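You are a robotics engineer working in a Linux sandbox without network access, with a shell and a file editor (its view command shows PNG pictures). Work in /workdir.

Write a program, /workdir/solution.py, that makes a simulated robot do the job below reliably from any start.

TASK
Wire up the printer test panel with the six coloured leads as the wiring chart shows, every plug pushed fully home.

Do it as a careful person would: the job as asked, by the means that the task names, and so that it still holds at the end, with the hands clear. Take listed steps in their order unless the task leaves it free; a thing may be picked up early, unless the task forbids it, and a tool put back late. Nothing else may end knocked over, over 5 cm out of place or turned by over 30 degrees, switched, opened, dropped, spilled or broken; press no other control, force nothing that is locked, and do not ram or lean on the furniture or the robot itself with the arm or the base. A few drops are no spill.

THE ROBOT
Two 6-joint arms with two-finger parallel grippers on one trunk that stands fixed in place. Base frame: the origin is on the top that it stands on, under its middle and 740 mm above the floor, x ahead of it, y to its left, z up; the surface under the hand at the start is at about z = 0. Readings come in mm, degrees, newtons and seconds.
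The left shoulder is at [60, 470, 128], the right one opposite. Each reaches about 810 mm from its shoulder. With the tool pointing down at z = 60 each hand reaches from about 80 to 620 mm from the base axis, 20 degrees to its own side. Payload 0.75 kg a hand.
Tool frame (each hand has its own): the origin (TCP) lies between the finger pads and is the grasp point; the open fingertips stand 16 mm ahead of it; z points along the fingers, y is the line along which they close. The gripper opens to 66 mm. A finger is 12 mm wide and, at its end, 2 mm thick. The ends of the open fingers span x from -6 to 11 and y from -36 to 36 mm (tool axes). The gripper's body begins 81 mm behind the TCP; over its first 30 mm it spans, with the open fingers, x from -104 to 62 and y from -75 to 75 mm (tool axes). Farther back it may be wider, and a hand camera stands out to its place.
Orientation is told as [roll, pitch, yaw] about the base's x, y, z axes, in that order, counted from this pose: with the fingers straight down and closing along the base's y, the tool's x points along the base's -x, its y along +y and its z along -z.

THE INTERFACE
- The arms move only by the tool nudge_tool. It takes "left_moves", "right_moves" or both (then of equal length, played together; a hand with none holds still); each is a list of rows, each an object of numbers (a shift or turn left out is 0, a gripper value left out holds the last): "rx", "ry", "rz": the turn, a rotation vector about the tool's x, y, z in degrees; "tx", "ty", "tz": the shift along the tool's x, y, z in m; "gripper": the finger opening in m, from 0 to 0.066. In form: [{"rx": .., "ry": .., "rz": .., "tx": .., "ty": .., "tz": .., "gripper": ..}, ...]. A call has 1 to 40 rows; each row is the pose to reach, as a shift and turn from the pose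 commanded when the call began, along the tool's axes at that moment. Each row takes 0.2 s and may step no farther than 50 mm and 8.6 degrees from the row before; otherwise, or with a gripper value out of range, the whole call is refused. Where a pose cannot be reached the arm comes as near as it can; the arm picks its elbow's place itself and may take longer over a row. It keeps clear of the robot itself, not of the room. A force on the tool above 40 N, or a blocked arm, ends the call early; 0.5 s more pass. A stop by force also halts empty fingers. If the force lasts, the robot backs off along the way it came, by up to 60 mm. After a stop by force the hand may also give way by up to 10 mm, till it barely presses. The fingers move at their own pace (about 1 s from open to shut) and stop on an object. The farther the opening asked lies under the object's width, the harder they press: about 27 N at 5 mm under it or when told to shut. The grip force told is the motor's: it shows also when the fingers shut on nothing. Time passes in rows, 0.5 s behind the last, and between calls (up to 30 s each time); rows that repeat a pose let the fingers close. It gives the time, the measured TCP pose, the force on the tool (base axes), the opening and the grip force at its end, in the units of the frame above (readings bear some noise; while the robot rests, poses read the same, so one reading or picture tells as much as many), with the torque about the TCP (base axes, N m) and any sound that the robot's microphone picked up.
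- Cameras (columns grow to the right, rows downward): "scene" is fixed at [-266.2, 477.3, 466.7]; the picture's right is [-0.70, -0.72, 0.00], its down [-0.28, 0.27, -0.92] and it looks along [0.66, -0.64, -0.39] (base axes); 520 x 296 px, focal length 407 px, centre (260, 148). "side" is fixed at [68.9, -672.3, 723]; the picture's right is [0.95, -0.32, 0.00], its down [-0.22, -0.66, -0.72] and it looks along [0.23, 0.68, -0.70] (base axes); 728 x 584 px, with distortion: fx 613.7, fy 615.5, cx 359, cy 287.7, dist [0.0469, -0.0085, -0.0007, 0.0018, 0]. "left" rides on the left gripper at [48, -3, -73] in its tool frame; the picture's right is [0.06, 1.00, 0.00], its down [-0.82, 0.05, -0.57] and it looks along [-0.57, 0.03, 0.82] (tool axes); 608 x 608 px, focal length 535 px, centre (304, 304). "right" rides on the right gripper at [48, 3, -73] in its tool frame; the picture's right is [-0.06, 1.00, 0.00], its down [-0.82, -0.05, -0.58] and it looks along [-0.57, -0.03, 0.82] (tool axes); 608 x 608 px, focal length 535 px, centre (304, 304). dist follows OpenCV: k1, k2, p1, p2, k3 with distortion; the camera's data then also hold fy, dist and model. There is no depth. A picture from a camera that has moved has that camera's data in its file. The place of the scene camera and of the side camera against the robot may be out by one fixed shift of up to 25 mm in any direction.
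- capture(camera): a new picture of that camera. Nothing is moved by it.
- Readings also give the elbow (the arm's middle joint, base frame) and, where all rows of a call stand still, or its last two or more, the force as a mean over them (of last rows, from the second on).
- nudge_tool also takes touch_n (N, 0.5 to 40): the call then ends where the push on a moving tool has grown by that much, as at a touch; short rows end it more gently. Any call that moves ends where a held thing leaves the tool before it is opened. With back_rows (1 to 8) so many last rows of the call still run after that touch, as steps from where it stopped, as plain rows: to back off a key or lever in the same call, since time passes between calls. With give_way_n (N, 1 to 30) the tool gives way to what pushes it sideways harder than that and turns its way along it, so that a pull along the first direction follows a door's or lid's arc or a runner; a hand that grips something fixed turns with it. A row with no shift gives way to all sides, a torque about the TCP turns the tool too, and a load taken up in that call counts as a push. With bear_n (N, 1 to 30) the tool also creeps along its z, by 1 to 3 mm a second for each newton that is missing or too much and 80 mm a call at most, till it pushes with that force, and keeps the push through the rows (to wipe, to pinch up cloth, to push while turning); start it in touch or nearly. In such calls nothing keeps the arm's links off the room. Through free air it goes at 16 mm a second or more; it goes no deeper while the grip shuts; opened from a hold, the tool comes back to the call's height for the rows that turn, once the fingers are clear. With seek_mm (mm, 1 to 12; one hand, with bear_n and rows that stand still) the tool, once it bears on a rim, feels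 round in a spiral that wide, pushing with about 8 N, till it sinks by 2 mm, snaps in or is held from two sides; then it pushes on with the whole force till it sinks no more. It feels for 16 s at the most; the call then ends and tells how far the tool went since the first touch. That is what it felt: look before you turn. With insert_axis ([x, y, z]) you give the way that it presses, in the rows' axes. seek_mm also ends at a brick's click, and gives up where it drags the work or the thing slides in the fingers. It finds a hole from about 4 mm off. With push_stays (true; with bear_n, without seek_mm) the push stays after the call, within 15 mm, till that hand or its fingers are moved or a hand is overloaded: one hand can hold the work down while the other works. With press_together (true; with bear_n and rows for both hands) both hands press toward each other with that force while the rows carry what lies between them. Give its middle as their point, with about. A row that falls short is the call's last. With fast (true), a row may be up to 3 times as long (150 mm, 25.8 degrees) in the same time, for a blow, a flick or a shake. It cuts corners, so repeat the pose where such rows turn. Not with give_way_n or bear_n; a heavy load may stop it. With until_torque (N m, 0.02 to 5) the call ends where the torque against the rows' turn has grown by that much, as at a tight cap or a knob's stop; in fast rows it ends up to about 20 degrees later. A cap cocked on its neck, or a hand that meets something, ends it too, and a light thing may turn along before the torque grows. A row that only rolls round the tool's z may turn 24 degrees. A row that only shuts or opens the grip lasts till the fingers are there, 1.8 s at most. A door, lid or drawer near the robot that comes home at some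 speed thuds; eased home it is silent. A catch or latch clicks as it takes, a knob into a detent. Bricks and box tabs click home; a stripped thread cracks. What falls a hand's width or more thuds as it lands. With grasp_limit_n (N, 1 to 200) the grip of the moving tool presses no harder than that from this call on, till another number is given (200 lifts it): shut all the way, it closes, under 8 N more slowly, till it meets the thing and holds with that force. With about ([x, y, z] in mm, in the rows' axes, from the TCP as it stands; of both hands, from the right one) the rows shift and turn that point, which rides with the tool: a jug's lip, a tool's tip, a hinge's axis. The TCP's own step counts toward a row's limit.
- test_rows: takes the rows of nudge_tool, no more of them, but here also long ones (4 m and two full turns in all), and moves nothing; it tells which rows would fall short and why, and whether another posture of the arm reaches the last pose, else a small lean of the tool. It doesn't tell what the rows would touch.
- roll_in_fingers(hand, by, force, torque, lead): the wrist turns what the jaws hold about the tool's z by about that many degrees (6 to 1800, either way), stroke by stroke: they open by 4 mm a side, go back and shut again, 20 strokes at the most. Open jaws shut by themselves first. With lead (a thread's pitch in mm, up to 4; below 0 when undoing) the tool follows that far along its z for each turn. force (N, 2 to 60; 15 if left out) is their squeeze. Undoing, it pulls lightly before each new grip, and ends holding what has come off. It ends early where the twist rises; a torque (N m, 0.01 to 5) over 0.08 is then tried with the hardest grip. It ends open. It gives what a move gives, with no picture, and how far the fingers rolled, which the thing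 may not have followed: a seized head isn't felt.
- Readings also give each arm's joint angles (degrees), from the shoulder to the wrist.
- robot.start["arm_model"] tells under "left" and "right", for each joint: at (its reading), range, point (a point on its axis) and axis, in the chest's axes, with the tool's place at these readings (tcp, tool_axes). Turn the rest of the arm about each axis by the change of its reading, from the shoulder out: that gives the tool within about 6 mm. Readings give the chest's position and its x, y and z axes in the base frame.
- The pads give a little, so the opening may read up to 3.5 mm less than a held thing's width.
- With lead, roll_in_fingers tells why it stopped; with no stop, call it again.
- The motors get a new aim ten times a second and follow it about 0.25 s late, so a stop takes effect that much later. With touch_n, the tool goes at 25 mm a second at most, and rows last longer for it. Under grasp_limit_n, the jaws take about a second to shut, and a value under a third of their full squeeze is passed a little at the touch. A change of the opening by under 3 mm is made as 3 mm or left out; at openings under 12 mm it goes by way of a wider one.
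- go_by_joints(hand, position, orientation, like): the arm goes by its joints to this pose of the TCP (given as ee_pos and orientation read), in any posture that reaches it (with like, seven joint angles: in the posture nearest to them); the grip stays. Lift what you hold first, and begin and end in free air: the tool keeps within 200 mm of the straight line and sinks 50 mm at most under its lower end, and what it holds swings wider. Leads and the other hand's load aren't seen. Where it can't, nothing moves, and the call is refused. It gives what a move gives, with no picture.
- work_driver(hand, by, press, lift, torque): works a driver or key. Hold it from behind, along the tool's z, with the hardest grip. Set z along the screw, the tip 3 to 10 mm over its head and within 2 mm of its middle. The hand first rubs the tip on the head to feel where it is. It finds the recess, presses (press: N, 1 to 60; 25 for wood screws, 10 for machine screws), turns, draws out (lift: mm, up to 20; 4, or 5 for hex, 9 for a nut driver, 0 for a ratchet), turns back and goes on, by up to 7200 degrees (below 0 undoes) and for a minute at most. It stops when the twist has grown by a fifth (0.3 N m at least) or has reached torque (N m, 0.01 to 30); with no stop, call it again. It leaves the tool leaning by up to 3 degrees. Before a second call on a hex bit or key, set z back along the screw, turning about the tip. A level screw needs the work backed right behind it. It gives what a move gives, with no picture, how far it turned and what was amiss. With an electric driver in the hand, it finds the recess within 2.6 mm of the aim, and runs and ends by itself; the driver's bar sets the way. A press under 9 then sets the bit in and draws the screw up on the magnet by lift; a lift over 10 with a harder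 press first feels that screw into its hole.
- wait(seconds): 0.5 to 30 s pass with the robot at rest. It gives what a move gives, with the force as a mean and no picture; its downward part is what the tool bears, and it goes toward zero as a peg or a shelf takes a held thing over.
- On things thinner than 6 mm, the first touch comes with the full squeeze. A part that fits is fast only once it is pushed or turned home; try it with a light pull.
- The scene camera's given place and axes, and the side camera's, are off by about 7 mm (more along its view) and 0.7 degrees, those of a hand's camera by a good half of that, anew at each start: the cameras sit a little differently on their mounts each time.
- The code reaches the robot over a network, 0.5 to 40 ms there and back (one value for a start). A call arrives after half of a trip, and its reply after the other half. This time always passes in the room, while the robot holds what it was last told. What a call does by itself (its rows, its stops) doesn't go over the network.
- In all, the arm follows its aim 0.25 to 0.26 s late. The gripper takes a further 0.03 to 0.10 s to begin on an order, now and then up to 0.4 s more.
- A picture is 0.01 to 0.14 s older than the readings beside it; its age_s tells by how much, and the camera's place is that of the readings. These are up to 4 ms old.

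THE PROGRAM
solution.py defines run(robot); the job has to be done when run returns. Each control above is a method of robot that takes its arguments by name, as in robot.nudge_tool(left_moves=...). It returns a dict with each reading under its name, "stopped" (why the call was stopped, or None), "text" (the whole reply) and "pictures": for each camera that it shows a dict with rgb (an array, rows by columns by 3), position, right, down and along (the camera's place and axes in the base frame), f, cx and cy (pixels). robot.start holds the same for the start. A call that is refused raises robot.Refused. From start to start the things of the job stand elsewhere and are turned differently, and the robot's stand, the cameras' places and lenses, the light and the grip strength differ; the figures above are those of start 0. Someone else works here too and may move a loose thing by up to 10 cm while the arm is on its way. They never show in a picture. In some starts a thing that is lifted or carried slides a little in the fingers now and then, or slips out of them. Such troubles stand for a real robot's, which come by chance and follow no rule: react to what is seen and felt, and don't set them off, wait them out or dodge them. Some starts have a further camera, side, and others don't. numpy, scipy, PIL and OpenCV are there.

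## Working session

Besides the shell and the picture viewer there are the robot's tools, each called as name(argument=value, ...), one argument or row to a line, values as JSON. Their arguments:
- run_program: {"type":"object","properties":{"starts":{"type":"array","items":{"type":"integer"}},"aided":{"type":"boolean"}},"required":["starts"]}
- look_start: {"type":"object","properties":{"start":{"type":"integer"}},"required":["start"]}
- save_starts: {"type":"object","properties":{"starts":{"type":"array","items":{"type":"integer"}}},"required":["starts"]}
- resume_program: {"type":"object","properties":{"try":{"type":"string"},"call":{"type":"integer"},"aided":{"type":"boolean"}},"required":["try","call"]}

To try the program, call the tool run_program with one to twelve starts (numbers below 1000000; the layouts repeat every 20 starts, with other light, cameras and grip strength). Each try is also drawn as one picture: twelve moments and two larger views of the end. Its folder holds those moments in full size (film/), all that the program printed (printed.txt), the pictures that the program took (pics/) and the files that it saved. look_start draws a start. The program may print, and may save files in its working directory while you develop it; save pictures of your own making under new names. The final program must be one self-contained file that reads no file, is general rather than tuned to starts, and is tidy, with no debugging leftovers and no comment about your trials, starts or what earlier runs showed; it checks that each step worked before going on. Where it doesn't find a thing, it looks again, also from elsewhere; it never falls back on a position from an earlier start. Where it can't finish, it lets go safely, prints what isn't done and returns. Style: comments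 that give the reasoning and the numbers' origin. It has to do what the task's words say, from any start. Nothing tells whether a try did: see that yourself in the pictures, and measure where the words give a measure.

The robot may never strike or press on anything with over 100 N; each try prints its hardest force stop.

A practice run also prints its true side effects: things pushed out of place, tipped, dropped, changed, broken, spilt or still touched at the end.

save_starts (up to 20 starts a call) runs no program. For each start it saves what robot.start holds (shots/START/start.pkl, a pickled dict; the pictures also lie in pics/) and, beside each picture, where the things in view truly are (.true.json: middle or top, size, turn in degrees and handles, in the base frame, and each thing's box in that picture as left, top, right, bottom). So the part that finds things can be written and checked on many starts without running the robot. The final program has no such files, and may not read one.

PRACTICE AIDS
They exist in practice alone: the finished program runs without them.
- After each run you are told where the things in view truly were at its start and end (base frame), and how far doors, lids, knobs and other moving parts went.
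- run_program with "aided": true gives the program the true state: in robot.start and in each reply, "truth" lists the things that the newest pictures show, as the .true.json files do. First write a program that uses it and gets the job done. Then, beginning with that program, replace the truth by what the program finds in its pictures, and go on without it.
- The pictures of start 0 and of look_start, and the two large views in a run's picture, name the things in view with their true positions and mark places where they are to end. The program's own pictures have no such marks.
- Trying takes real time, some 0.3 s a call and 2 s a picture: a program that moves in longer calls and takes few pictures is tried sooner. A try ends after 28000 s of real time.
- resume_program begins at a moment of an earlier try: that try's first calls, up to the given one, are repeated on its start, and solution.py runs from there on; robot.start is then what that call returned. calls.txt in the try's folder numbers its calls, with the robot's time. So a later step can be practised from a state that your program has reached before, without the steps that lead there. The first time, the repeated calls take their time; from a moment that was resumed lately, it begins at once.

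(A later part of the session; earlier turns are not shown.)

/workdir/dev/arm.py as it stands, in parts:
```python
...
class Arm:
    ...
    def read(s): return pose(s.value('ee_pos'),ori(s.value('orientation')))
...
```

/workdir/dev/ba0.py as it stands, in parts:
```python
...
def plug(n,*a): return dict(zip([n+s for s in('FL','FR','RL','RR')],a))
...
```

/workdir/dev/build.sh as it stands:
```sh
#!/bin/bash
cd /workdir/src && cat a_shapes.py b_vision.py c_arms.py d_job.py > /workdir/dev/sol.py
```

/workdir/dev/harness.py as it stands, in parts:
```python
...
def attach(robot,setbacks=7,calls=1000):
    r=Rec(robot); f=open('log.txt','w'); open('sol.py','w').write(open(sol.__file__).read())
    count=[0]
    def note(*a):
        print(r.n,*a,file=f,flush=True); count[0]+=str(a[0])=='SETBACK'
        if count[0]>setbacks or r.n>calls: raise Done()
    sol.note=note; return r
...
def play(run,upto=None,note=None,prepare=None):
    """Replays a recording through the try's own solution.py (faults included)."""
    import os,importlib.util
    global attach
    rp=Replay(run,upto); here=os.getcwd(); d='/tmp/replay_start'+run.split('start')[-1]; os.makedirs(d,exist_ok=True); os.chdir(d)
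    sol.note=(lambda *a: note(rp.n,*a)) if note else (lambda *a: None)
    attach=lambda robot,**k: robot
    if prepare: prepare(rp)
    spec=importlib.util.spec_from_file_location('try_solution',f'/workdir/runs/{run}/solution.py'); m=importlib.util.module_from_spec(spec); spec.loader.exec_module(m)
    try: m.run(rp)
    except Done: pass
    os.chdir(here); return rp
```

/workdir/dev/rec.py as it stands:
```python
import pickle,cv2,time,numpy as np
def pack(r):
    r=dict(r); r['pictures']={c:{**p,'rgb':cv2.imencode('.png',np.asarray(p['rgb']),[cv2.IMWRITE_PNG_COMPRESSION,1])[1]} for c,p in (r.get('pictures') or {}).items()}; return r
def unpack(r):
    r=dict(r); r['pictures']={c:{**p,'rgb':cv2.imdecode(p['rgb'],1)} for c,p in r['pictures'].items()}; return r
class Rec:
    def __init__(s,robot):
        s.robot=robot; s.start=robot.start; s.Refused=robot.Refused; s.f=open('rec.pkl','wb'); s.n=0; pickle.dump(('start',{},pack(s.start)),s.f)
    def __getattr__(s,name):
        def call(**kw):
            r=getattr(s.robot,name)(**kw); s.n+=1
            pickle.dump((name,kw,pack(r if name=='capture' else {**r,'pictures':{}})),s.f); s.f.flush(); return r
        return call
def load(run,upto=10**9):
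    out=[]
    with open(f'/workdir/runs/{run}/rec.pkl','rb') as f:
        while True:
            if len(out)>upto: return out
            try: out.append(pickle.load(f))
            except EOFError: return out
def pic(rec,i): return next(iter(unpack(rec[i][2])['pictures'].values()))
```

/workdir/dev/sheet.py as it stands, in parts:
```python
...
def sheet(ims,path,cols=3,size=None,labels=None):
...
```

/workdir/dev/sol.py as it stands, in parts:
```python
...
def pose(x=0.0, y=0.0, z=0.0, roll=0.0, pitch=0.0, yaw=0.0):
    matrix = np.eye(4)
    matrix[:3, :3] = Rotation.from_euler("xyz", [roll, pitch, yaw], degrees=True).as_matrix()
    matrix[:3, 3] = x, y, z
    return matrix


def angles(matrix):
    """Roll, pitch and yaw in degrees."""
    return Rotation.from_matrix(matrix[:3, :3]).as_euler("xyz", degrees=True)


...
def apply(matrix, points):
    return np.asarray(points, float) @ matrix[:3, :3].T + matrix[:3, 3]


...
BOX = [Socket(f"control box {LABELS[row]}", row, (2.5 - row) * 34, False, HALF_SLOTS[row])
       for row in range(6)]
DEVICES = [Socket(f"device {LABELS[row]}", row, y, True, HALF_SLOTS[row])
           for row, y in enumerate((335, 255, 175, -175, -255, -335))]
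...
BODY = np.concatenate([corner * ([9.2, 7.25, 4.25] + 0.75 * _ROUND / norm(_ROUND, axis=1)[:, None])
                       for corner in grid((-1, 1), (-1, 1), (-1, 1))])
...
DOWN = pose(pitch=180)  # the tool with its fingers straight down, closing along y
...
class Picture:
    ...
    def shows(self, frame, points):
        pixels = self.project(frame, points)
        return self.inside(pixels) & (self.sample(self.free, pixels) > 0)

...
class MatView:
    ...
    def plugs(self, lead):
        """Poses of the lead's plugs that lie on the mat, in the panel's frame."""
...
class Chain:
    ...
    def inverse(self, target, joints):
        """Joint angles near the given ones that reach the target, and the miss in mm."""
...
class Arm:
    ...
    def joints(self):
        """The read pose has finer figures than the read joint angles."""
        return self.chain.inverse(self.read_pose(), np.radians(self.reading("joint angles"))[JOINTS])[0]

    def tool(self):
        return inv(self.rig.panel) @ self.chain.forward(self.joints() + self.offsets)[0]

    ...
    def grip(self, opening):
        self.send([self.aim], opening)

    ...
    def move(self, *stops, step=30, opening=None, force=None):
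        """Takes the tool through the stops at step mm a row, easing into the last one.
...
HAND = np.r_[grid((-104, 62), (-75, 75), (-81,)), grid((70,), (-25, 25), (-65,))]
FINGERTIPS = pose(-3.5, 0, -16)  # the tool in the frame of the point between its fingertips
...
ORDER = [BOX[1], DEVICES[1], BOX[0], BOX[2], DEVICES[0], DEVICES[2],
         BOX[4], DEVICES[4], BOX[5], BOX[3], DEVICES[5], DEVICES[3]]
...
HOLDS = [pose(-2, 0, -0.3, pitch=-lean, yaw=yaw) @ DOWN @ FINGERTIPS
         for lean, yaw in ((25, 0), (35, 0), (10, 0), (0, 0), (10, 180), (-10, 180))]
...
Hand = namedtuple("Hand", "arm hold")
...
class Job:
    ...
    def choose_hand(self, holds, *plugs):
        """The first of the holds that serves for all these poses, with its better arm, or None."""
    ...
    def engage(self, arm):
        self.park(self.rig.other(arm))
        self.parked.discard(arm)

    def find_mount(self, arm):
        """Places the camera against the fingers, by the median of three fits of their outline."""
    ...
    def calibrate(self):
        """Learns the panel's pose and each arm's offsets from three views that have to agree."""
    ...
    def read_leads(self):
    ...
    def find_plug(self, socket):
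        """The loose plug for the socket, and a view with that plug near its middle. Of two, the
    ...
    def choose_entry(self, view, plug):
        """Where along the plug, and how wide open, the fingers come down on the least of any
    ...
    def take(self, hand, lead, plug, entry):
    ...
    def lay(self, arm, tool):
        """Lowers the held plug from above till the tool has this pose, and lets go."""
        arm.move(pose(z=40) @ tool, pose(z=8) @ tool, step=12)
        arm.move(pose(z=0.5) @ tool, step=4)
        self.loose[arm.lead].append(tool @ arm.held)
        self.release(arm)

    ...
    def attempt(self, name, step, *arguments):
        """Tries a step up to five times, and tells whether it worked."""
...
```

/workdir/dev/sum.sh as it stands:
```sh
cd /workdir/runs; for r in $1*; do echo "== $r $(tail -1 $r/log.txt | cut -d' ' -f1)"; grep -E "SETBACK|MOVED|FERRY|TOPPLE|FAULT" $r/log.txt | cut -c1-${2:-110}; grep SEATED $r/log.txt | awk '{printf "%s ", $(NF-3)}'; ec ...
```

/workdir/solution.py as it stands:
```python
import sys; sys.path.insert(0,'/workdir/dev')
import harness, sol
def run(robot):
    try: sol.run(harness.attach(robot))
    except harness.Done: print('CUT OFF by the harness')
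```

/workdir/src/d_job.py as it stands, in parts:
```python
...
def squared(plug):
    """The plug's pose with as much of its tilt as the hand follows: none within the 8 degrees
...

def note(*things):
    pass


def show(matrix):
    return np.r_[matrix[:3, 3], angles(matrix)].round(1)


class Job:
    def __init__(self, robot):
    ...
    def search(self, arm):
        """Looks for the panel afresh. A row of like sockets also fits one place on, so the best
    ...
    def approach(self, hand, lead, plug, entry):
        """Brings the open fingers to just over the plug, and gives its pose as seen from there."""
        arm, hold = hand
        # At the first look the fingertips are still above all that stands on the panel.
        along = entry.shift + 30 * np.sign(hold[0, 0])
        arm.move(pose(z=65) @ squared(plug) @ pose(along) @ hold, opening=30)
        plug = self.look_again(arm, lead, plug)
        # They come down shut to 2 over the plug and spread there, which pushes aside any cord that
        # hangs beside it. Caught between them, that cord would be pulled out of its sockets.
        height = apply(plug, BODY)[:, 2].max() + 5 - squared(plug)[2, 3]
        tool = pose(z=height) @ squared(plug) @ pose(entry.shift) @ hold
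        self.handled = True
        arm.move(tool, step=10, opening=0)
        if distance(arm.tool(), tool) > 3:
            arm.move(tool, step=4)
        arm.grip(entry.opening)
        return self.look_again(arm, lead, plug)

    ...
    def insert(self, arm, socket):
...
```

```bash
cd /workdir; bash dev/sum.sh 018; grep -E "push " runs/018_start21/log.txt | cut -c1-120 | head -60
```

```text
== 018_start17 593
7.3 7.6 7.3 7.2 7.5 7.3 7.3 7.6 7.3 7.3 7.7 7.5 7.6 7.4 7.5 7.3 7.2 7.3 7.2 7.1 7.2 7.4 7.5 7.5 
== 018_start18 576
7.3 7.8 6.9 7.3 7.5 7.5 7.3 7.7 7.3 7.3 7.7 7.5 7.7 7.5 7.4 7.3 7.2 7.3 7.3 7.3 7.2 7.4 7.6 7.6 
== 018_start19 580
7.2 7.9 7.8 7.8 7.2 7.6 7.2 7.1 7.3 7.5 7.4 7.0 7.6 6.5 7.1 7.4 7.2 7.3 7.3 7.2 7.4 7.6 7.8 7.6 
== 018_start21 649
199 FERRY [-150.   16.    5.    0.    0.    0.]
7.3 7.6 7.3 7.2 7.2 6.8 7.2 7.3 7.2 7.2 7.3 7.6 7.5 7.4 7.5 7.2 7.1 7.2 7.1 7.2 7.2 7.3 7.1 7.2 
== 018_start22 626
172 FERRY [-150.   26.    5.    0.    0.    0.]
7.2 7.8 7.5 7.4 7.6 7.7 6.8 7.9 7.2 7.2 7.6 6.9 7.7 7.7 6.9 7.4 7.2 7.2 7.3 7.3 7.4 7.6 7.6 7.7 
== 018_start26 618
39 SETBACK control box Y the green plug is not where it was
178 FERRY [-150.   18.    5.    0.    0.    0.]
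7.5 7.7 7.4 7.3 7.7 7.4 7.2 7.3 7.2 7.2 7.6 7.3 7.7 7.5 7.6 7.3 7.1 7.3 7.3 7.2 7.3 7.5 7.6 7.6 
65   push 7 2.9 [ 3.2 -0.1 -0.8] [-8.2 -2.8  0.1] [ 7.4  2.1 20.7] [-108.7  256.6   14.8]
67   push 12 6.2 [ 6.7 -0.  -0.6] [-11.8  -1.8  -2.5] [ 7.6  2.  20.6] [-108.7  256.6   14.9]
69   push 17 7.6 [ 8.4 -0.  -0.9] [-20.9  -4.2   0.5] [ 8.2  1.8 20.1] [-108.7  256.6   14.8]
71   push 21 7.7 [ 8.5  0.  -1. ] [-18.9   1.6   0.2] [ 8.2  2.7 20.1] [-108.7  256.6   14.8]
109   push 7 1.8 [ 2.1 -0.6 -0.1] [-2.  -3.8 -5.6] [ 7.7 -2.1 19.8] [-106.9   34.4   14.5]
111   push 12 3.9 [4.3 0.3 0. ] [-7.9 -4.6 -2.1] [ 8.4 -1.8 19.6] [-106.9   34.4   14.5]
113   push 17 7.4 [ 7.9  0.2 -0.2] [-13.5  -3.3  -3.4] [ 7.9 -2.2 18.8] [-107.    34.4   14.5]
115   push 21 7.3 [ 8.1  0.1 -0.3] [-20.7   0.4  -0.4] [ 8.3 -1.2 18.9] [-107.    34.4   14.5]
161   push 7 0.5 [ 0.9 -0.3  0.4] [-10.2   3.9   0.4] [ 6.3 -1.9 18. ] [-107.6 -131.1   13.7]
163   push 12 0.5 [ 1.2 -0.1  0.4] [-16.4   3.9   3. ] [ 6.3 -2.7 17.6] [-107.7 -131.1   13.7]
181   push 7 0.4 [ 0.9  0.4 -0.6] [-9.7  4.1  0.1] [ 5.9 -1.9 17.9] [-107.9 -131.    13.7]
183   push 12 1.3 [ 2.   0.3 -0.5] [-16.8   4.6   0.4] [ 7.  -2.7 17.3] [-107.9 -131.    13.7]
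185   push 17 4.0 [ 4.7  0.1 -0.4] [-18.2   0.7   0.2] [ 7.8 -2.8 18.6] [-107.9 -131.    13.7]
187   push 21 5.8 [ 6.7  0.4 -0.3] [-21.3   3.9  -0.6] [ 7.6 -2.2 18. ] [-107.9 -131.    13.7]
189   push 25 5.7 [ 6.9 -0.1 -0.4] [-26.5  11.4   1.1] [ 8.  -1.8 16.3] [-107.9 -131.    13.7]
246   push 7 2.2 [ 2.5  0.3 -0.6] [-5.   4.5 -0.6] [ 8.8 -1.4 16.8] [-108.3  237.9   15. ]
248   push 12 2.6 [ 3.2  0.1 -0.6] [-14.6  -0.4  -0.7] [ 8.4 -0.4 15.4] [-108.3  237.9   15.1]
250   push 17 7.5 [ 8.1  0.7 -0.5] [-16.5   1.3  -1.4] [ 8.  -0.3 16.6] [-108.3  237.9   15.1]
252   push 21 7.3 [ 8.2  0.7 -0.8] [-22.2  -2.   -0.2] [ 8.9 -0.8 15.7] [-108.3  237.9   15.1]
292   push 7 1.0 [ 1.4 -0.5  0. ] [-10.8   1.9   2.9] [ 8.7  1.5 17.9] [-131.1   98.9   14.7]
294   push 12 2.1 [2.6 0.1 0.1] [-10.9  -0.1   0. ] [ 8.9  2.2 18.9] [-131.1   98.9   14.7]
296   push 17 5.0 [5.4 0.1 0.3] [-11.5  -2.3  -1.9] [ 9.5  2.5 18.8] [-131.1   98.9   14.7]
298   push 21 6.8 [7.6 0.2 0. ] [-19.8  -0.3   1.6] [ 9.   2.1 17.3] [-131.1   98.9   14.7]
340   push 7 1.0 [ 1.5 -0.4 -0.2] [-10.2   3.7   0.7] [ 6.8 -2.6 19.7] [-106.9  -68.5   14.3]
342   push 12 1.0 [ 1.6 -0.2 -0.1] [-14.9   2.1   0.9] [ 6.9 -3.3 20.2] [-106.9  -68.5   14.3]
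344   push 17 3.1 [3.8 0.5 0.1] [-15.6   2.7  -0.1] [ 6.6 -4.  20.4] [-106.9  -68.5   14.3]
346   push 21 3.0 [4.  0.5 0.4] [-23.6   2.5   1. ] [ 7.3 -3.  19.7] [-106.8  -68.5   14.3]
348   push 25 6.4 [7.4 0.4 0.1] [-24.4   0.8  -0.9] [ 5.5 -3.  21. ] [-106.8  -68.5   14.3]
350   push 29 6.4 [ 7.6  0.2 -0.1] [-29.    8.    2.1] [ 7.1 -2.9 19.7] [-106.8  -68.5   14.3]
389   push 7 1.3 [ 1.6  0.1 -0.1] [-8.6 -0.9  0.9] [ 5.6  4.5 20.6] [-139.5  179.4   14.9]
391   push 12 1.7 [ 2.2  0.2 -0.3] [-13.1  -1.2  -0.9] [ 5.7  3.2 20.7] [-139.5  179.4   14.9]
393   push 17 2.3 [ 2.9  0.2 -0.2] [-15.2   1.6  -0.2] [ 6.   4.8 21. ] [-139.5  179.4   14.9]
395   push 21 3.0 [ 3.9  0.3 -0. ] [-20.5   1.1   0.5] [ 5.6  3.1 21.4] [-139.5  179.4   14.9]
397   push 25 6.9 [ 7.8  0.6 -0.4] [-23.4   2.1  -0.5] [ 5.5  3.9 19.8] [-139.5  179.4   14.9]
399   push 29 6.7 [ 7.8  0.5 -0.4] [-28.3  -1.3   0.1] [ 5.5  3.1 20. ] [-139.4  179.4   14.9]
435   push 7 3.4 [3.8 0.1 0.2] [-10.3   1.    0.4] [ 6.2  0.4 16.4] [-106.     6.3   14.9]
437   push 12 5.4 [ 5.9  0.  -0.2] [-10.8   0.4  -0.4] [ 6.4  0.9 17.1] [-106.     6.3   14.9]
439   push 17 7.1 [ 8.1  0.3 -0.6] [-22.3  -1.5   5. ] [ 7.   1.1 16.3] [-106.     6.3   14.9]
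441   push 21 7.4 [ 8.2  0.4 -1. ] [-20.1   1.8   2. ] [ 7.3  0.8 17.2] [-105.9    6.3   14.9]
482   push 7 1.3 [ 1.6 -0.5  0.2] [-8.8 -0.5  1.2] [ 5.6  2.5 21.2] [-144.   153.9   14.3]
484   push 12 2.3 [ 2.8 -0.5 -0.1] [-13.4  -1.2   1.8] [ 6.4  1.8 21.4] [-144.   153.9   14.3]
486   push 17 3.3 [ 4.  -0.5  0.1] [-17.5  -1.1   1.7] [ 7.   2.3 20.6] [-144.   153.9   14.3]
488   push 21 6.2 [ 7.  -0.8  0.1] [-21.2  -0.6   2.8] [ 7.2  1.9 20.7] [-144.   153.9   14.3]
490   push 25 6.4 [ 7.4 -0.6 -0.2] [-25.4   0.3   2.1] [ 5.9  3.2 20.9] [-144.   153.8   14.3]
524   push 7 2.0 [ 2.3 -0.6 -0.6] [-7.6  0.4 -1.2] [ 8.6  1.6 21.1] [-127.9  215.1   14.4]
526   push 12 2.3 [ 2.8 -0.3 -0.8] [-12.    1.1  -0.5] [ 7.8  3.3 20.2] [-127.9  215.1   14.4]
528   push 17 2.8 [ 3.5  0.2 -0.8] [-17.    0.   -0.1] [ 8.   1.3 21. ] [-127.9  215.1   14.4]
530   push 21 7.1 [ 7.8  0.1 -0.8] [-15.1   5.4  -3.9] [ 8.2  3.  21.2] [-127.9  215.1   14.5]
532   push 25 7.2 [ 8.1  0.1 -0.8] [-24.1   2.   -1.4] [ 7.4  1.  19.7] [-127.9  215.1   14.5]
568   push 7 2.8 [ 3.1  0.  -0.2] [-7.4  0.3  0.4] [ 6.5  1.2 18.2] [-103.3   13.5   14.8]
570   push 12 3.8 [ 4.3 -0.  -0.2] [-11.   -0.3   0.9] [ 7.1  1.4 17.9] [-103.3   13.5   14.8]
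572   push 17 6.0 [ 6.4 -0.  -0.2] [-9.1  1.5 -3.9] [ 7.8  0.9 17.6] [-103.3   13.5   14.8]
574   push 21 7.0 [ 7.8  0.  -0.4] [-18.3   1.5   1. ] [ 6.6 -0.1 17.7] [-103.3   13.5   14.8]
610   push 7 1.9 [ 2.3  0.9 -0.4] [-9.6  1.5  2.9] [ 7.8 -0.6 16.1] [-109.5   29.1   14.8]
612   push 12 2.6 [ 3.2  0.6 -0.3] [-15.4  -0.2   0.4] [ 7.8 -0.4 16.4] [-109.5   29.1   14.8]
614   push 17 3.8 [4.5 0.3 0.1] [-18.4   1.1  -0.6] [ 7.4 -0.4 17.6] [-109.5   29.1   14.8]
616   push 21 6.6 [ 7.2 -0.  -0.3] [-14.6   3.4  -2.8] [ 7.1 -0.6 17.2] [-109.5   29.1   14.8]
618   push 25 7.1 [ 8.1  0.3 -0.4] [-24.4   1.4   0.4] [ 7.4 -1.2 16.4] [-109.6   29.1   14.8]
```

View /workdir/runs/018_start21/film.png

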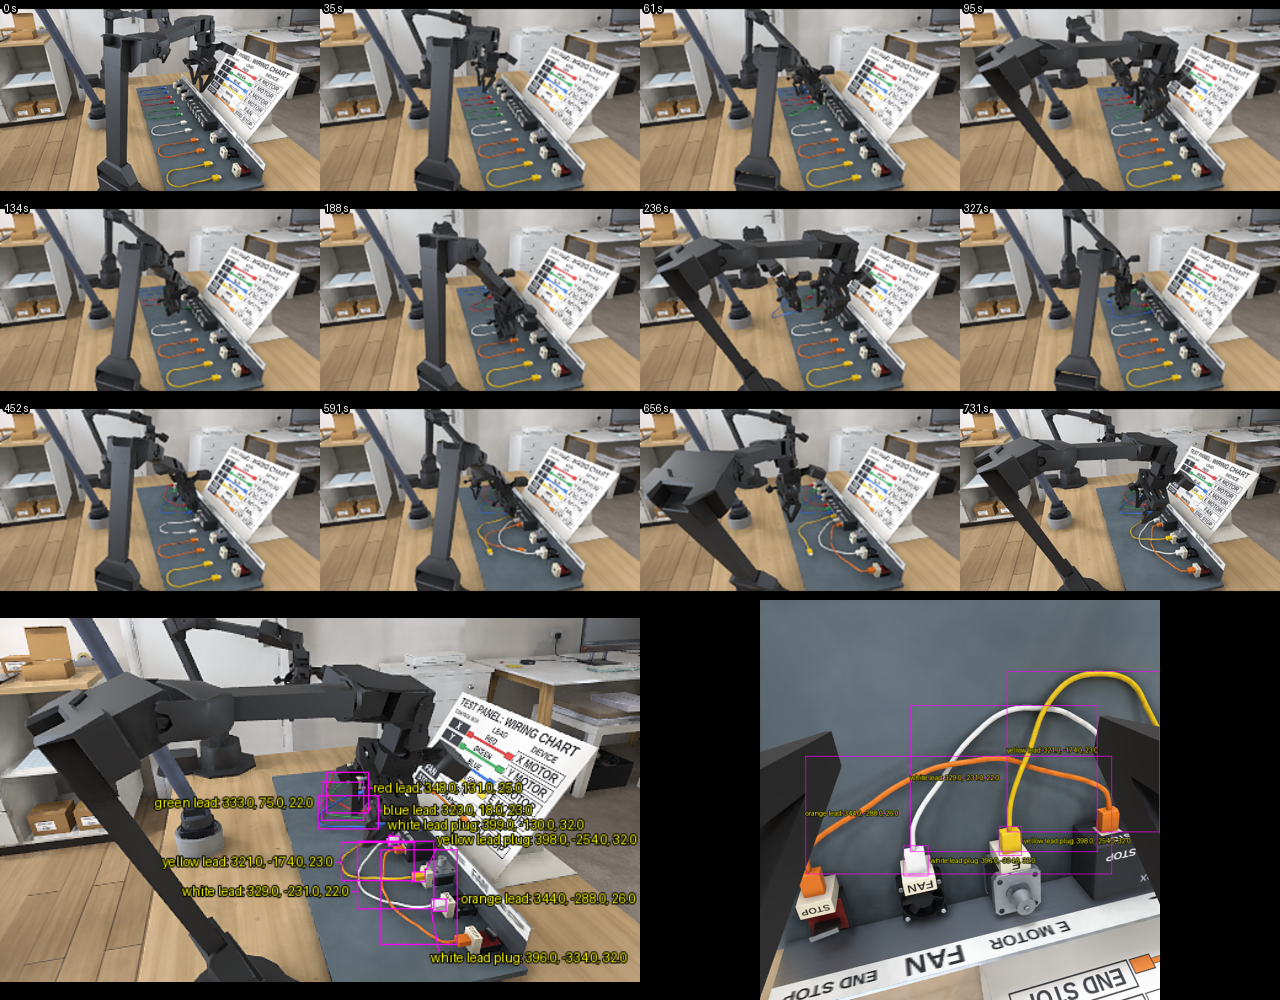

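```bash
cd /workdir; sed -n '/^3[0-9] /,/^5[0-9] /p' runs/018_start26/log.txt | cut -c1-140 | head -24; grep -hE "close (2|3)[0-9] " runs/018_*/log.txt | awk '{print $0}' | cut -c1-140 | sed -n '1,14p'; python3 - <<'EOF'
import sys,re; sys.path.insert(0,'/workdir/dev')
from rec import *; from sheet import *
ims=[];lab=[]
for k in (17,18,19,21,22,26):
    run=f'018_start{k}'; r=load(run); L=open(f'/workdir/runs/{run}/log.txt').read().split('\n')
    for j,l in enumerate(L):
        if re.search('PLUG device (X|STOP)',l):
            c=[int(m.split()[0]) for m in L[j:j+14] if '  close' in m][1]; h=[int(m.split()[0]) for m in L[j:j+16] if '  held' in m][0]
            for i in (c,h): ims.append(pic(r,i)['rgb'][::-1,::-1][190:560,150:490]); lab.append(f"{k} {i}")
r=load('018_start26')
for i in [i for i in range(30,48) if r[i][0]=='capture']: ims.append(pic(r,i)['rgb'][::-1,::-1]); lab.append(f'26 {i}')
sheet(ims,'/workdir/tmp/a.png',8,(220,240),lab)
EOF
```

```text
32   votes 48 1
34   sight right 330 1.0 surprise 0.9
34 PLUG control box Y green [-62.4  33.    4.9  -0.5  -2.   -0.1] 2
34   entry [((0, 30), 0.0), ((-4, 30), 0.008), ((4, 30), 0.008)] 0.0
34   ease right [-25.   0.] 84
36   sight right 160 1.0 surprise 0.5
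36   close 83 [-61.5  33.1   3.4   0.3  -1.    0. ] 83 1.0 tool [-30.7  -2.7  63.3]
39   sight right 214 1.0 surprise 1.2
39   close 28 [-57.7  36.6   5.4  -2.8   1.1   0.1] 30 0.31 tool [-1.3 -7.4  7. ]
39 SETBACK control box Y the green plug is not where it was
41   sight left 178 0.97 surprise 0.8
43   sight right 231 1.0 surprise 0.7
45   sight right 330 0.99 surprise 0.7
45 PLUG control box Y green [-62.1  33.1   4.9  -0.5  -2.1   0.1] 2
45   entry [((0, 30), 0.0), ((-4, 30), 0.008), ((4, 30), 0.008)] 0.0
45   ease right [-25.   0.] 84
47   sight right 171 1.0 surprise 1.0
47   close 84 [-61.6  32.7   3.9  -0.2  -0.3  -0. ] 83 1.0 tool [-34.   -0.   63.7]
50   sight right 229 1.0 surprise 1.2
40   close 31 [-62.4  32.6   4.2   0.4   0.3   0.3] 125 1.0 tool [ 2.2 -0.6 11.4]
81   close 31 [-46.8 101.9   4.1   0.4   0.4   3.8] 123 1.0 tool [ 0.9 -0.5 11.4]
126   close 30 [-62.  156.5   4.5   0.3   0.6   0.2] 124 1.0 tool [1.2 0.9 9.8]
169   close 29 [-61.8 280.8   3.9   0.3   0.5   0.1] 121 1.0 tool [-0.2  1.1  8.9]
213   close 30 [-55.8 213.7   4.5   0.2   0.7  30.9] 134 1.0 tool [8.3 0.6 9.9]
262   close 29 [-154.7  205.3    4.6    0.2    0.7   86.4] 122 1.0 tool [ 0.7 -1.1  8.8]
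303   close 30 [-62.3 -32.8   4.5  -0.    0.7   0. ] 108 1.0 tool [-0.3 -1.4  9.6]
345   close 29 [ -47.  -102.4    4.6    0.1    0.9   -4.3] 108 1.0 tool [-0.2 -1.1  8.8]
394   close 30 [ -61.3 -156.9    4.2   -0.1    0.4   -0. ] 109 1.0 tool [-0.7  0.   9.9]
438   close 29 [ -60.6 -281.1    4.     0.     0.4    0. ] 113 1.0 tool [-2.  -0.1  8.6]
480   close 29 [ -55.3 -213.9    4.     0.     0.   -30.1] 127 1.0 tool [12.3  0.1  9.3]
531   close 30 [-164.6 -196.9    4.2    0.2    1.4  -89.7] 114 1.0 tool [-0.1 -0.4 10. ]
39   close 28 [-61.9  32.8   4.    0.1   0.5   0. ] 133 1.0 tool [ 1.4 -1.8  7.9]
83   close 28 [-47.  102.    4.    0.2   0.7   3.7] 122 0.99 tool [0.8 2.5 8.2]
```

View /workdir/tmp/a.png

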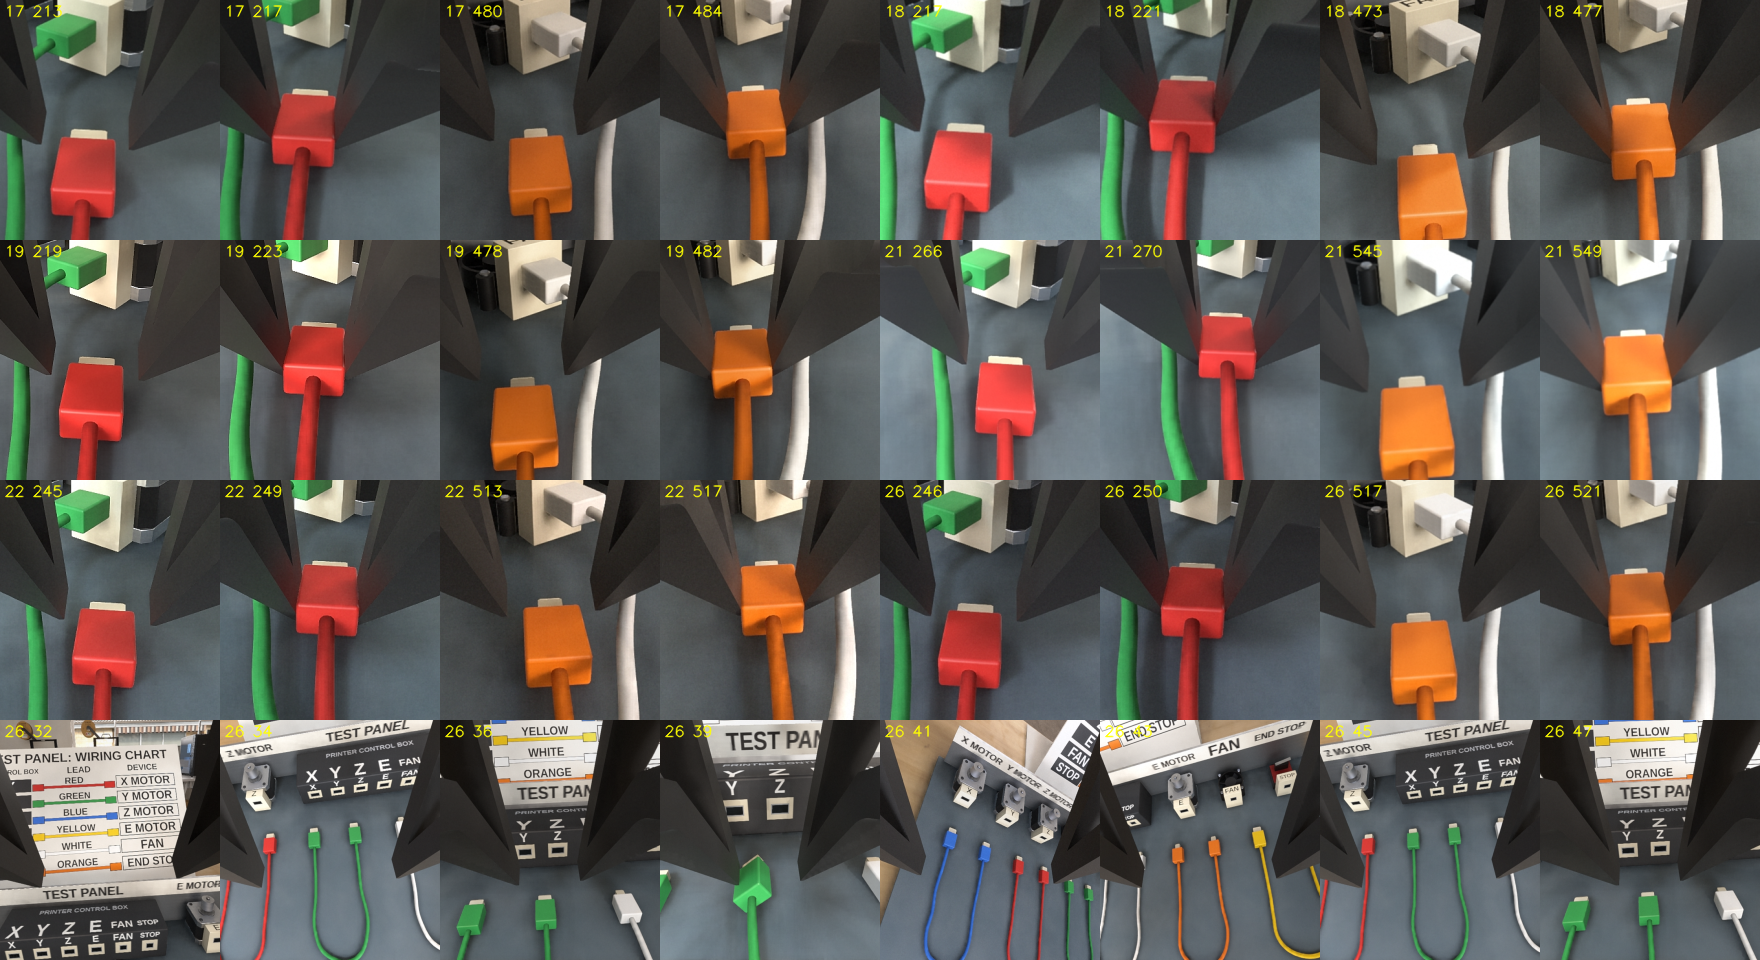

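```bash
cd /workdir; python3 - <<'EOF'
def sub(path,old,new):
    s=open(path).read(); assert s.count(old)==1,(path,old,s.count(old)); open(path,'w').write(s.replace(old,new))
D='src/d_job.py'
sub(D,'''        # They come down shut to 2 over the plug and spread there, which pushes aside any cord that
        # hangs beside it. Caught between them, that cord would be pulled out of its sockets.
        height = apply(plug, BODY)[:, 2].max() + 5 - squared(plug)[2, 3]
''','''        # They come down shut to 3.5 over the plug and spread there, which pushes aside any cord
        # that hangs beside it. Caught between them, that cord would be pulled out of its sockets.
        height = (BODY @ plug[2, :3]).max() + 3 + 3.5  # in the hold they are 3 under its middle
''')
EOF
cat dev/build.sh; cat > dev/final.py <<'EOF'
# strips the development notes from dev/sol.py and writes the self-contained program
import re,sys
s=open('/workdir/dev/sol.py').read()
s=s.replace('''def note(*things):
    pass


def show(matrix):
    return np.r_[matrix[:3, 3], angles(matrix)].round(1)


''','')
s=re.sub(r'(?m)^ *note\(.*\n','',s)
assert 'note(' not in s and 'show(' not in s.replace('.shows(','')
compile(s,'solution.py','exec')
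open(sys.argv[1],'w').write(s)
print(len(s.split('\n')),'lines; longest',max(map(len,s.split('\n'))))
EOF
bash dev/build.sh; python3 dev/final.py /workdir/tmp/final.py; awk 'length>100{print FILENAME": "FNR": "length}' tmp/final.py | wc -l; python3 -m pyflakes tmp/final.py 2>&1 | head
```

```text
#!/bin/bash
cd /workdir/src && cat a_shapes.py b_vision.py c_arms.py d_job.py > /workdir/dev/sol.py
1382 lines; longest 112
24
python3.13: No module named pyflakes
```

```bash
cd /workdir; cat > dev/tests.py <<'EOF'
# short scenario tests; the last digit of start//20 picks the scenario
import sys,os; sys.path.insert(0,'/workdir/dev')
import harness, sol, numpy as np
from sol import *
def run(robot):
    k=int(os.getcwd().split('start')[-1]); kind=k//20%10
    r=harness.attach(robot,setbacks=8,calls=420)
    job=Job(r); rig=job.rig; L,R=rig.arms
    def grab(socket,holds,arm=None):
        view,plug=job.find_plug(socket); hand=Hand(arm,holds[0]) if arm else job.choose_hand(holds,squared(plug)); job.engage(hand.arm)
        job.take(hand,job.leads[socket.row],plug,job.choose_entry(view,plug)); return hand.arm,plug
    def put(arm,*plugs):
        H=inv(arm.held); arm.move(pose(z=45)@arm.tool(),step=15); arm.move(*[pose(z=45)@p@H for p in plugs],step=15); job.lay(arm,plugs[-1]@H); sol.note('FAULT laid',show(plugs[-1]))
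    try:
        for a in rig.arms: job.find_mount(a)
        job.calibrate(); job.read_leads()
        if kind==2:    # on edge
            arm,plug=grab(BOX[0],HOLDS[2:3],L); H=inv(arm.held)
            for roll in (75,70,65,-65,60,-60):
                to=pose(-110,175,14,roll=roll); j,miss=arm.chain.inverse(rig.panel@to@H,arm.joints()); sol.note('roll',roll,np.degrees(j).round(),miss,apply(to@H,HAND)[:,2].min())
                if miss<1 and j[4]>0.15: break
            arm.move(pose(z=60)@arm.tool(),step=15); arm.move(pose(z=45)@to@H,step=15); arm.move(pose(z=max(0,8-apply(to@H,HAND)[:,2].min()))@to@H,step=8); arm.grip(30); arm.lead=None
            arm.move(arm.tool()@pose(z=-40),step=12); arm.move(pose(-110,175,90)@HOLDS[0]); todo=[BOX[0]]
        if kind==3:    # facing the robot
            arm,plug=grab(BOX[0],HOLDS[4:5],L); put(arm,pose(-120,150,5,yaw=-80),pose(-190,130,5,yaw=-165)); todo=[BOX[0],DEVICES[0]]
        if kind==4:    # a plug off the mat, another on a cord
            arm,plug=grab(BOX[5],HOLDS[2:3],R); put(arm,pose(-240,-150,-7,yaw=40))
            arm,plug=grab(DEVICES[3],HOLDS[2:3],R); put(arm,pose(-105,-281,9,yaw=20)); todo=[BOX[5],BOX[3],DEVICES[5],DEVICES[3]]
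        if kind==5:    # the panel pushed away
            job.attempt('a',job.wire,BOX[1]); job.engage(L); f=DOWN@FINGERTIPS
            L.move(pose(-130,250,40)@f,opening=0); L.move(pose(-130,250,0)@f,step=8,force=(0,0,-10)); L.move(pose(-180,235,0)@f,step=4,force=(-12,0,-24)); L.move(pose(z=60)@L.tool()); sol.note('FAULT dragged'); todo=[DEVICES[1],BOX[4]]
        if kind==6:    # a lead laid across its neighbours
            arm,plug=grab(DEVICES[0],HOLDS[2:3],L); put(arm,pose(-70,120,5,yaw=-25))
            arm,plug=grab(BOX[0],HOLDS[2:3],L); put(arm,pose(-60,65,5,yaw=-20)); todo=ORDER[:6]
        for s in todo: sol.note('RESULT',s.name,job.attempt(s.name,job.wire,s))
        for a in rig.arms: job.attempt('park',job.park,a)
    except harness.Done: print('CUT OFF by the harness')
    except Setback as e: print('test set-up failed',e)
EOF
cp dev/tests.py solution.py
```

```text
(no output)
```

run_program(
  starts=[40,65,87,111,124],
)

```text
start 40: the program ran to its end; ended at 120 s after 98 calls; force stops 0; side effects: none; picture: runs/019_start40/film.png
truly, at the start (base frame, mm): red lead middle [266.0, 107.0, 15.0]; red lead plug middle [351.0, 135.0, 17.0], turned -90.0 degrees; red lead plug middle [351.0, 77.0, 17.0], turned -90.0 degrees; green lead middle [266.0, -18.0, 15.0]; green lead plug middle [351.0, 11.0, 17.0], turned -90.0 degrees; green lead plug middle [350.0, -47.0, 17.0], turned -90.0 degrees; blue lead middle [265.0, 230.0, 15.0]; blue lead plug middle [351.0, 259.0, 17.0], turned -90.0 degrees; blue lead plug middle [351.0, 201.0, 17.0], turned -90.0 degrees; yellow lead middle [266.0, -390.0, 15.0]; yellow lead plug middle [350.0, -361.0, 17.0], turned -90.0 degrees; yellow lead plug middle [350.0, -419.0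, 17.0], turned -90.0 degrees; white lead middle [266.0, -142.0, 15.0]; white lead plug middle [350.0, -113.0, 17.0], turned -90.0 degrees; white lead plug middle [350.0, -171.0, 17.0], turned -90.0 degrees; orange lead middle [266.0, -266.0, 15.0]
truly, at the end (base frame, mm): red lead middle [301.0, 43.0, 20.0]; red lead plug middle [352.0, 133.0, 17.0], turned -56.0 degrees; red lead plug middle [402.0, 5.0, 32.0], turned -90.0 degrees; green lead middle [266.0, -18.0, 15.0]; green lead plug middle [350.0, 11.0, 17.0], turned -90.0 degrees; green lead plug middle [350.0, -47.0, 17.0], turned -90.0 degrees; blue lead middle [265.0, 230.0, 15.0]; blue lead plug middle [351.0, 259.0, 17.0], turned -90.0 degrees; blue lead plug middle [350.0, 201.0, 17.0], turned -90.0 degrees; yellow lead middle [266.0, -390.0, 15.0]; yellow lead plug middle [350.0, -361.0, 17.0], turned -90.0 degrees; yellow lead plug middle [350.0, -419.0, 17.0], turned -90.0 degrees; white lead middle [266.0, -142.0, 15.0]; white lead plug middle [350.0, -113.0, 17.0], turned -90.0 degrees; white lead plug middle [350.0, -171.0, 17.0], turned -90.0 degrees; orange lead middle [266.0, -266.0, 15.0]
Chart: X red, Y green, Z blue, E yellow, FAN white, STOP orange

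start 65: the program ran to its end; ended at 65 s after 46 calls; force stops 0; side effects: wr red lead b is still touched; picture: runs/019_start65/film.png
truly, at the start (base frame, mm): red lead middle [266.0, 200.0, 15.0]; red lead plug middle [350.0, 231.0, 17.0], turned -88.0 degrees; red lead plug middle [351.0, 173.0, 17.0], turned -88.0 degrees; green lead middle [270.0, 75.0, 15.0]; green lead plug middle [354.0, 107.0, 17.0], turned -88.0 degrees; green lead plug middle [355.0, 49.0, 17.0], turned -88.0 degrees; blue lead middle [262.0, 323.0, 15.0]; blue lead plug middle [346.0, 355.0, 17.0], turned -88.0 degrees; blue lead plug middle [348.0, 297.0, 17.0], turned -88.0 degrees; yellow lead middle [281.0, -297.0, 15.0]; yellow lead plug middle [365.0, -265.0, 17.0], turned -88.0 degrees; yellow lead plug middle [367.0, -323.0, 17.0], turned -88.0 degrees; white lead middle [274.0, -49.0, 15.0]; white lead plug middle [357.0, -17.0, 17.0], turned -88.0 degrees; white lead plug middle [359.0, -75.0, 17.0], turned -88.0 degrees; orange lead middle [278.0, -173.0, 15.0]
truly, at the end (base frame, mm): red lead middle [267.0, 200.0, 17.0]; red lead plug middle [350.0, 231.0, 17.0], turned -88.0 degrees; red lead plug middle [353.0, 172.0, 18.0], turned -88.0 degrees; green lead middle [270.0, 75.0, 15.0]; green lead plug middle [354.0, 107.0, 17.0], turned -88.0 degrees; green lead plug middle [355.0, 49.0, 17.0], turned -88.0 degrees; blue lead middle [262.0, 323.0, 15.0]; blue lead plug middle [346.0, 355.0, 17.0], turned -88.0 degrees; blue lead plug middle [348.0, 297.0, 17.0], turned -88.0 degrees; yellow lead middle [281.0, -297.0, 15.0]; yellow lead plug middle [365.0, -265.0, 17.0], turned -88.0 degrees; yellow lead plug middle [367.0, -323.0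, 17.0], turned -88.0 degrees; white lead middle [274.0, -49.0, 15.0]; white lead plug middle [357.0, -17.0, 17.0], turned -88.0 degrees; white lead plug middle [359.0, -75.0, 17.0], turned -88.0 degrees; orange lead middle [278.0, -173.0, 15.0]
Chart: X red, Y green, Z blue, E yellow, FAN white, STOP orange
test set-up failed the fingers do not get round the red plug

start 87: the program ran to its end; ended at 304 s after 255 calls; force stops 0; side effects: none; picture: runs/019_start87/film.png
truly, at the start (base frame, mm): red lead middle [226.0, 192.0, 15.0]; red lead plug middle [308.0, 228.0, 17.0], turned -85.0 degrees; red lead plug middle [314.0, 171.0, 17.0], turned -85.0 degrees; green lead middle [238.0, 68.0, 15.0]; green lead plug middle [320.0, 105.0, 17.0], turned -85.0 degrees; green lead plug middle [325.0, 47.0, 17.0], turned -85.0 degrees; blue lead middle [215.0, 315.0, 15.0]; blue lead plug middle [297.0, 352.0, 17.0], turned -85.0 degrees; blue lead plug middle [302.0, 294.0, 17.0], turned -85.0 degrees; yellow lead middle [273.0, -302.0, 15.0]; yellow lead plug middle [355.0, -265.0, 17.0], turned -85.0 degrees; yellow lead plug middle [360.0, -323.0, 17.0], turned -85.0 degrees; white lead middle [250.0, -55.0, 15.0]; white lead plug middle [331.0, -18.0, 17.0], turned -85.0 degrees; white lead plug middle [337.0, -76.0, 17.0], turned -85.0 degrees; orange lead middle [262.0, -179.0, 15.0]
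truly, at the end (base frame, mm): red lead middle [226.0, 192.0, 15.0]; red lead plug middle [308.0, 229.0, 17.0], turned -85.0 degrees; red lead plug middle [313.0, 171.0, 17.0], turned -85.0 degrees; green lead middle [238.0, 68.0, 15.0]; green lead plug middle [320.0, 105.0, 17.0], turned -85.0 degrees; green lead plug middle [325.0, 47.0, 17.0], turned -85.0 degrees; blue lead middle [215.0, 315.0, 15.0]; blue lead plug middle [296.0, 352.0, 17.0], turned -85.0 degrees; blue lead plug middle [302.0, 294.0, 17.0], turned -85.0 degrees; yellow lead middle [316.0, -90.0, 35.0]; yellow lead plug middle [396.0, -155.0, 32.0], turned 95.0 degrees; yellow lead plug middle [381.0, 2.0, 32.0], turned -83.0 degrees; white lead middle [250.0, -53.0, 15.0]; white lead plug middle [331.0, -18.0, 17.0], turned -85.0 degrees; white lead plug middle [337.0, -74.0, 17.0], turned -88.0 degrees; orange lead middle [347.0, -195.0, 23.0]
Chart: X red, Y green, Z blue, E yellow, FAN white, STOP orange

start 111: the program ran to its end; ended at 191 s after 165 calls; force stops 0; side effects: none; picture: runs/019_start111/film.png
truly, at the start (base frame, mm): red lead middle [230.0, 212.0, 15.0]; red lead plug middle [316.0, 237.0, 17.0], turned -92.0 degrees; red lead plug middle [314.0, 179.0, 17.0], turned -92.0 degrees; green lead middle [227.0, 87.0, 15.0]; green lead plug middle [312.0, 114.0, 17.0], turned -92.0 degrees; green lead plug middle [311.0, 56.0, 17.0], turned -92.0 degrees; blue lead middle [234.0, 335.0, 15.0]; blue lead plug middle [320.0, 361.0, 17.0], turned -92.0 degrees; blue lead plug middle [318.0, 303.0, 17.0], turned -92.0 degrees; yellow lead middle [216.0, -285.0, 15.0]; yellow lead plug middle [302.0, -258.0, 17.0], turned -92.0 degrees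; yellow lead plug middle [300.0, -316.0, 17.0], turned -92.0 degrees; white lead middle [223.0, -37.0, 15.0]; white lead plug middle [309.0, -10.0, 17.0], turned -92.0 degrees; white lead plug middle [307.0, -68.0, 17.0], turned -92.0 degrees; orange lead middle [220.0, -161.0, 15.0]
truly, at the end (base frame, mm): red lead middle [230.0, 212.0, 15.0]; red lead plug middle [316.0, 237.0, 17.0], turned -92.0 degrees; red lead plug middle [314.0, 180.0, 17.0], turned -92.0 degrees; green lead middle [296.0, 176.0, 24.0]; green lead plug middle [369.0, 276.0, 32.0], turned -91.0 degrees; green lead plug middle [363.0, 72.0, 32.0], turned -93.0 degrees; blue lead middle [234.0, 335.0, 15.0]; blue lead plug middle [320.0, 361.0, 17.0], turned -92.0 degrees; blue lead plug middle [318.0, 303.0, 17.0], turned -92.0 degrees; yellow lead middle [216.0, -285.0, 15.0]; yellow lead plug middle [302.0, -258.0, 17.0], turned -92.0 degrees; yellow lead plug middle [300.0, -316.0, 17.0], turned -92.0 degrees; white lead middle [260.0, -38.0, 19.0]; white lead plug middle [360.0, -30.0, 32.0], turned -92.0 degrees; white lead plug middle [323.0, -81.0, 17.0], turned -95.0 degrees; orange lead middle [220.0, -161.0, 15.0]
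Chart: X red, Y green, Z blue, E yellow, FAN white, STOP orange

start 124: the program ran to its end; ended at 434 s after 356 calls; force stops 0; side effects: none; picture: runs/019_start124/film.png
truly, at the start (base frame, mm): red lead middle [266.0, 107.0, 15.0]; red lead plug middle [351.0, 135.0, 17.0], turned -90.0 degrees; red lead plug middle [351.0, 77.0, 17.0], turned -90.0 degrees; green lead middle [266.0, -18.0, 15.0]; green lead plug middle [351.0, 11.0, 17.0], turned -90.0 degrees; green lead plug middle [350.0, -47.0, 17.0], turned -90.0 degrees; blue lead middle [265.0, 230.0, 15.0]; blue lead plug middle [351.0, 259.0, 17.0], turned -90.0 degrees; blue lead plug middle [351.0, 201.0, 17.0], turned -90.0 degrees; yellow lead middle [266.0, -390.0, 15.0]; yellow lead plug middle [350.0, -361.0, 17.0], turned -90.0 degrees; yellow lead plug middle [350.0, -419.0, 17.0], turned -90.0 degrees; white lead middle [266.0, -142.0, 15.0]; white lead plug middle [350.0, -113.0, 17.0], turned -90.0 degrees; white lead plug middle [350.0, -171.0, 17.0], turned -90.0 degrees; orange lead middle [266.0, -266.0, 15.0]
truly, at the end (base frame, mm): red lead middle [358.0, 129.0, 27.0]; red lead plug middle [402.0, 6.0, 32.0], turned -93.0 degrees; red lead plug middle [402.0, 255.0, 32.0], turned -89.0 degrees; green lead middle [354.0, 71.0, 28.0]; green lead plug middle [402.0, 176.0, 32.0], turned -92.0 degrees; green lead plug middle [401.0, -28.0, 32.0], turned -96.0 degrees; blue lead middle [324.0, 16.0, 24.0]; blue lead plug middle [402.0, 95.0, 32.0], turned -90.0 degrees; blue lead plug middle [402.0, -63.0, 32.0], turned -90.0 degrees; yellow lead middle [266.0, -390.0, 15.0]; yellow lead plug middle [350.0, -361.0, 17.0], turned -90.0 degrees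; yellow lead plug middle [350.0, -419.0, 17.0], turned -90.0 degrees; white lead middle [266.0, -142.0, 15.0]; white lead plug middle [350.0, -113.0, 17.0], turned -90.0 degrees; white lead plug middle [350.0, -171.0, 17.0], turned -90.0 degrees; orange lead middle [266.0, -266.0, 15.0]
Chart: X red, Y green, Z blue, E yellow, FAN white, STOP orange
```

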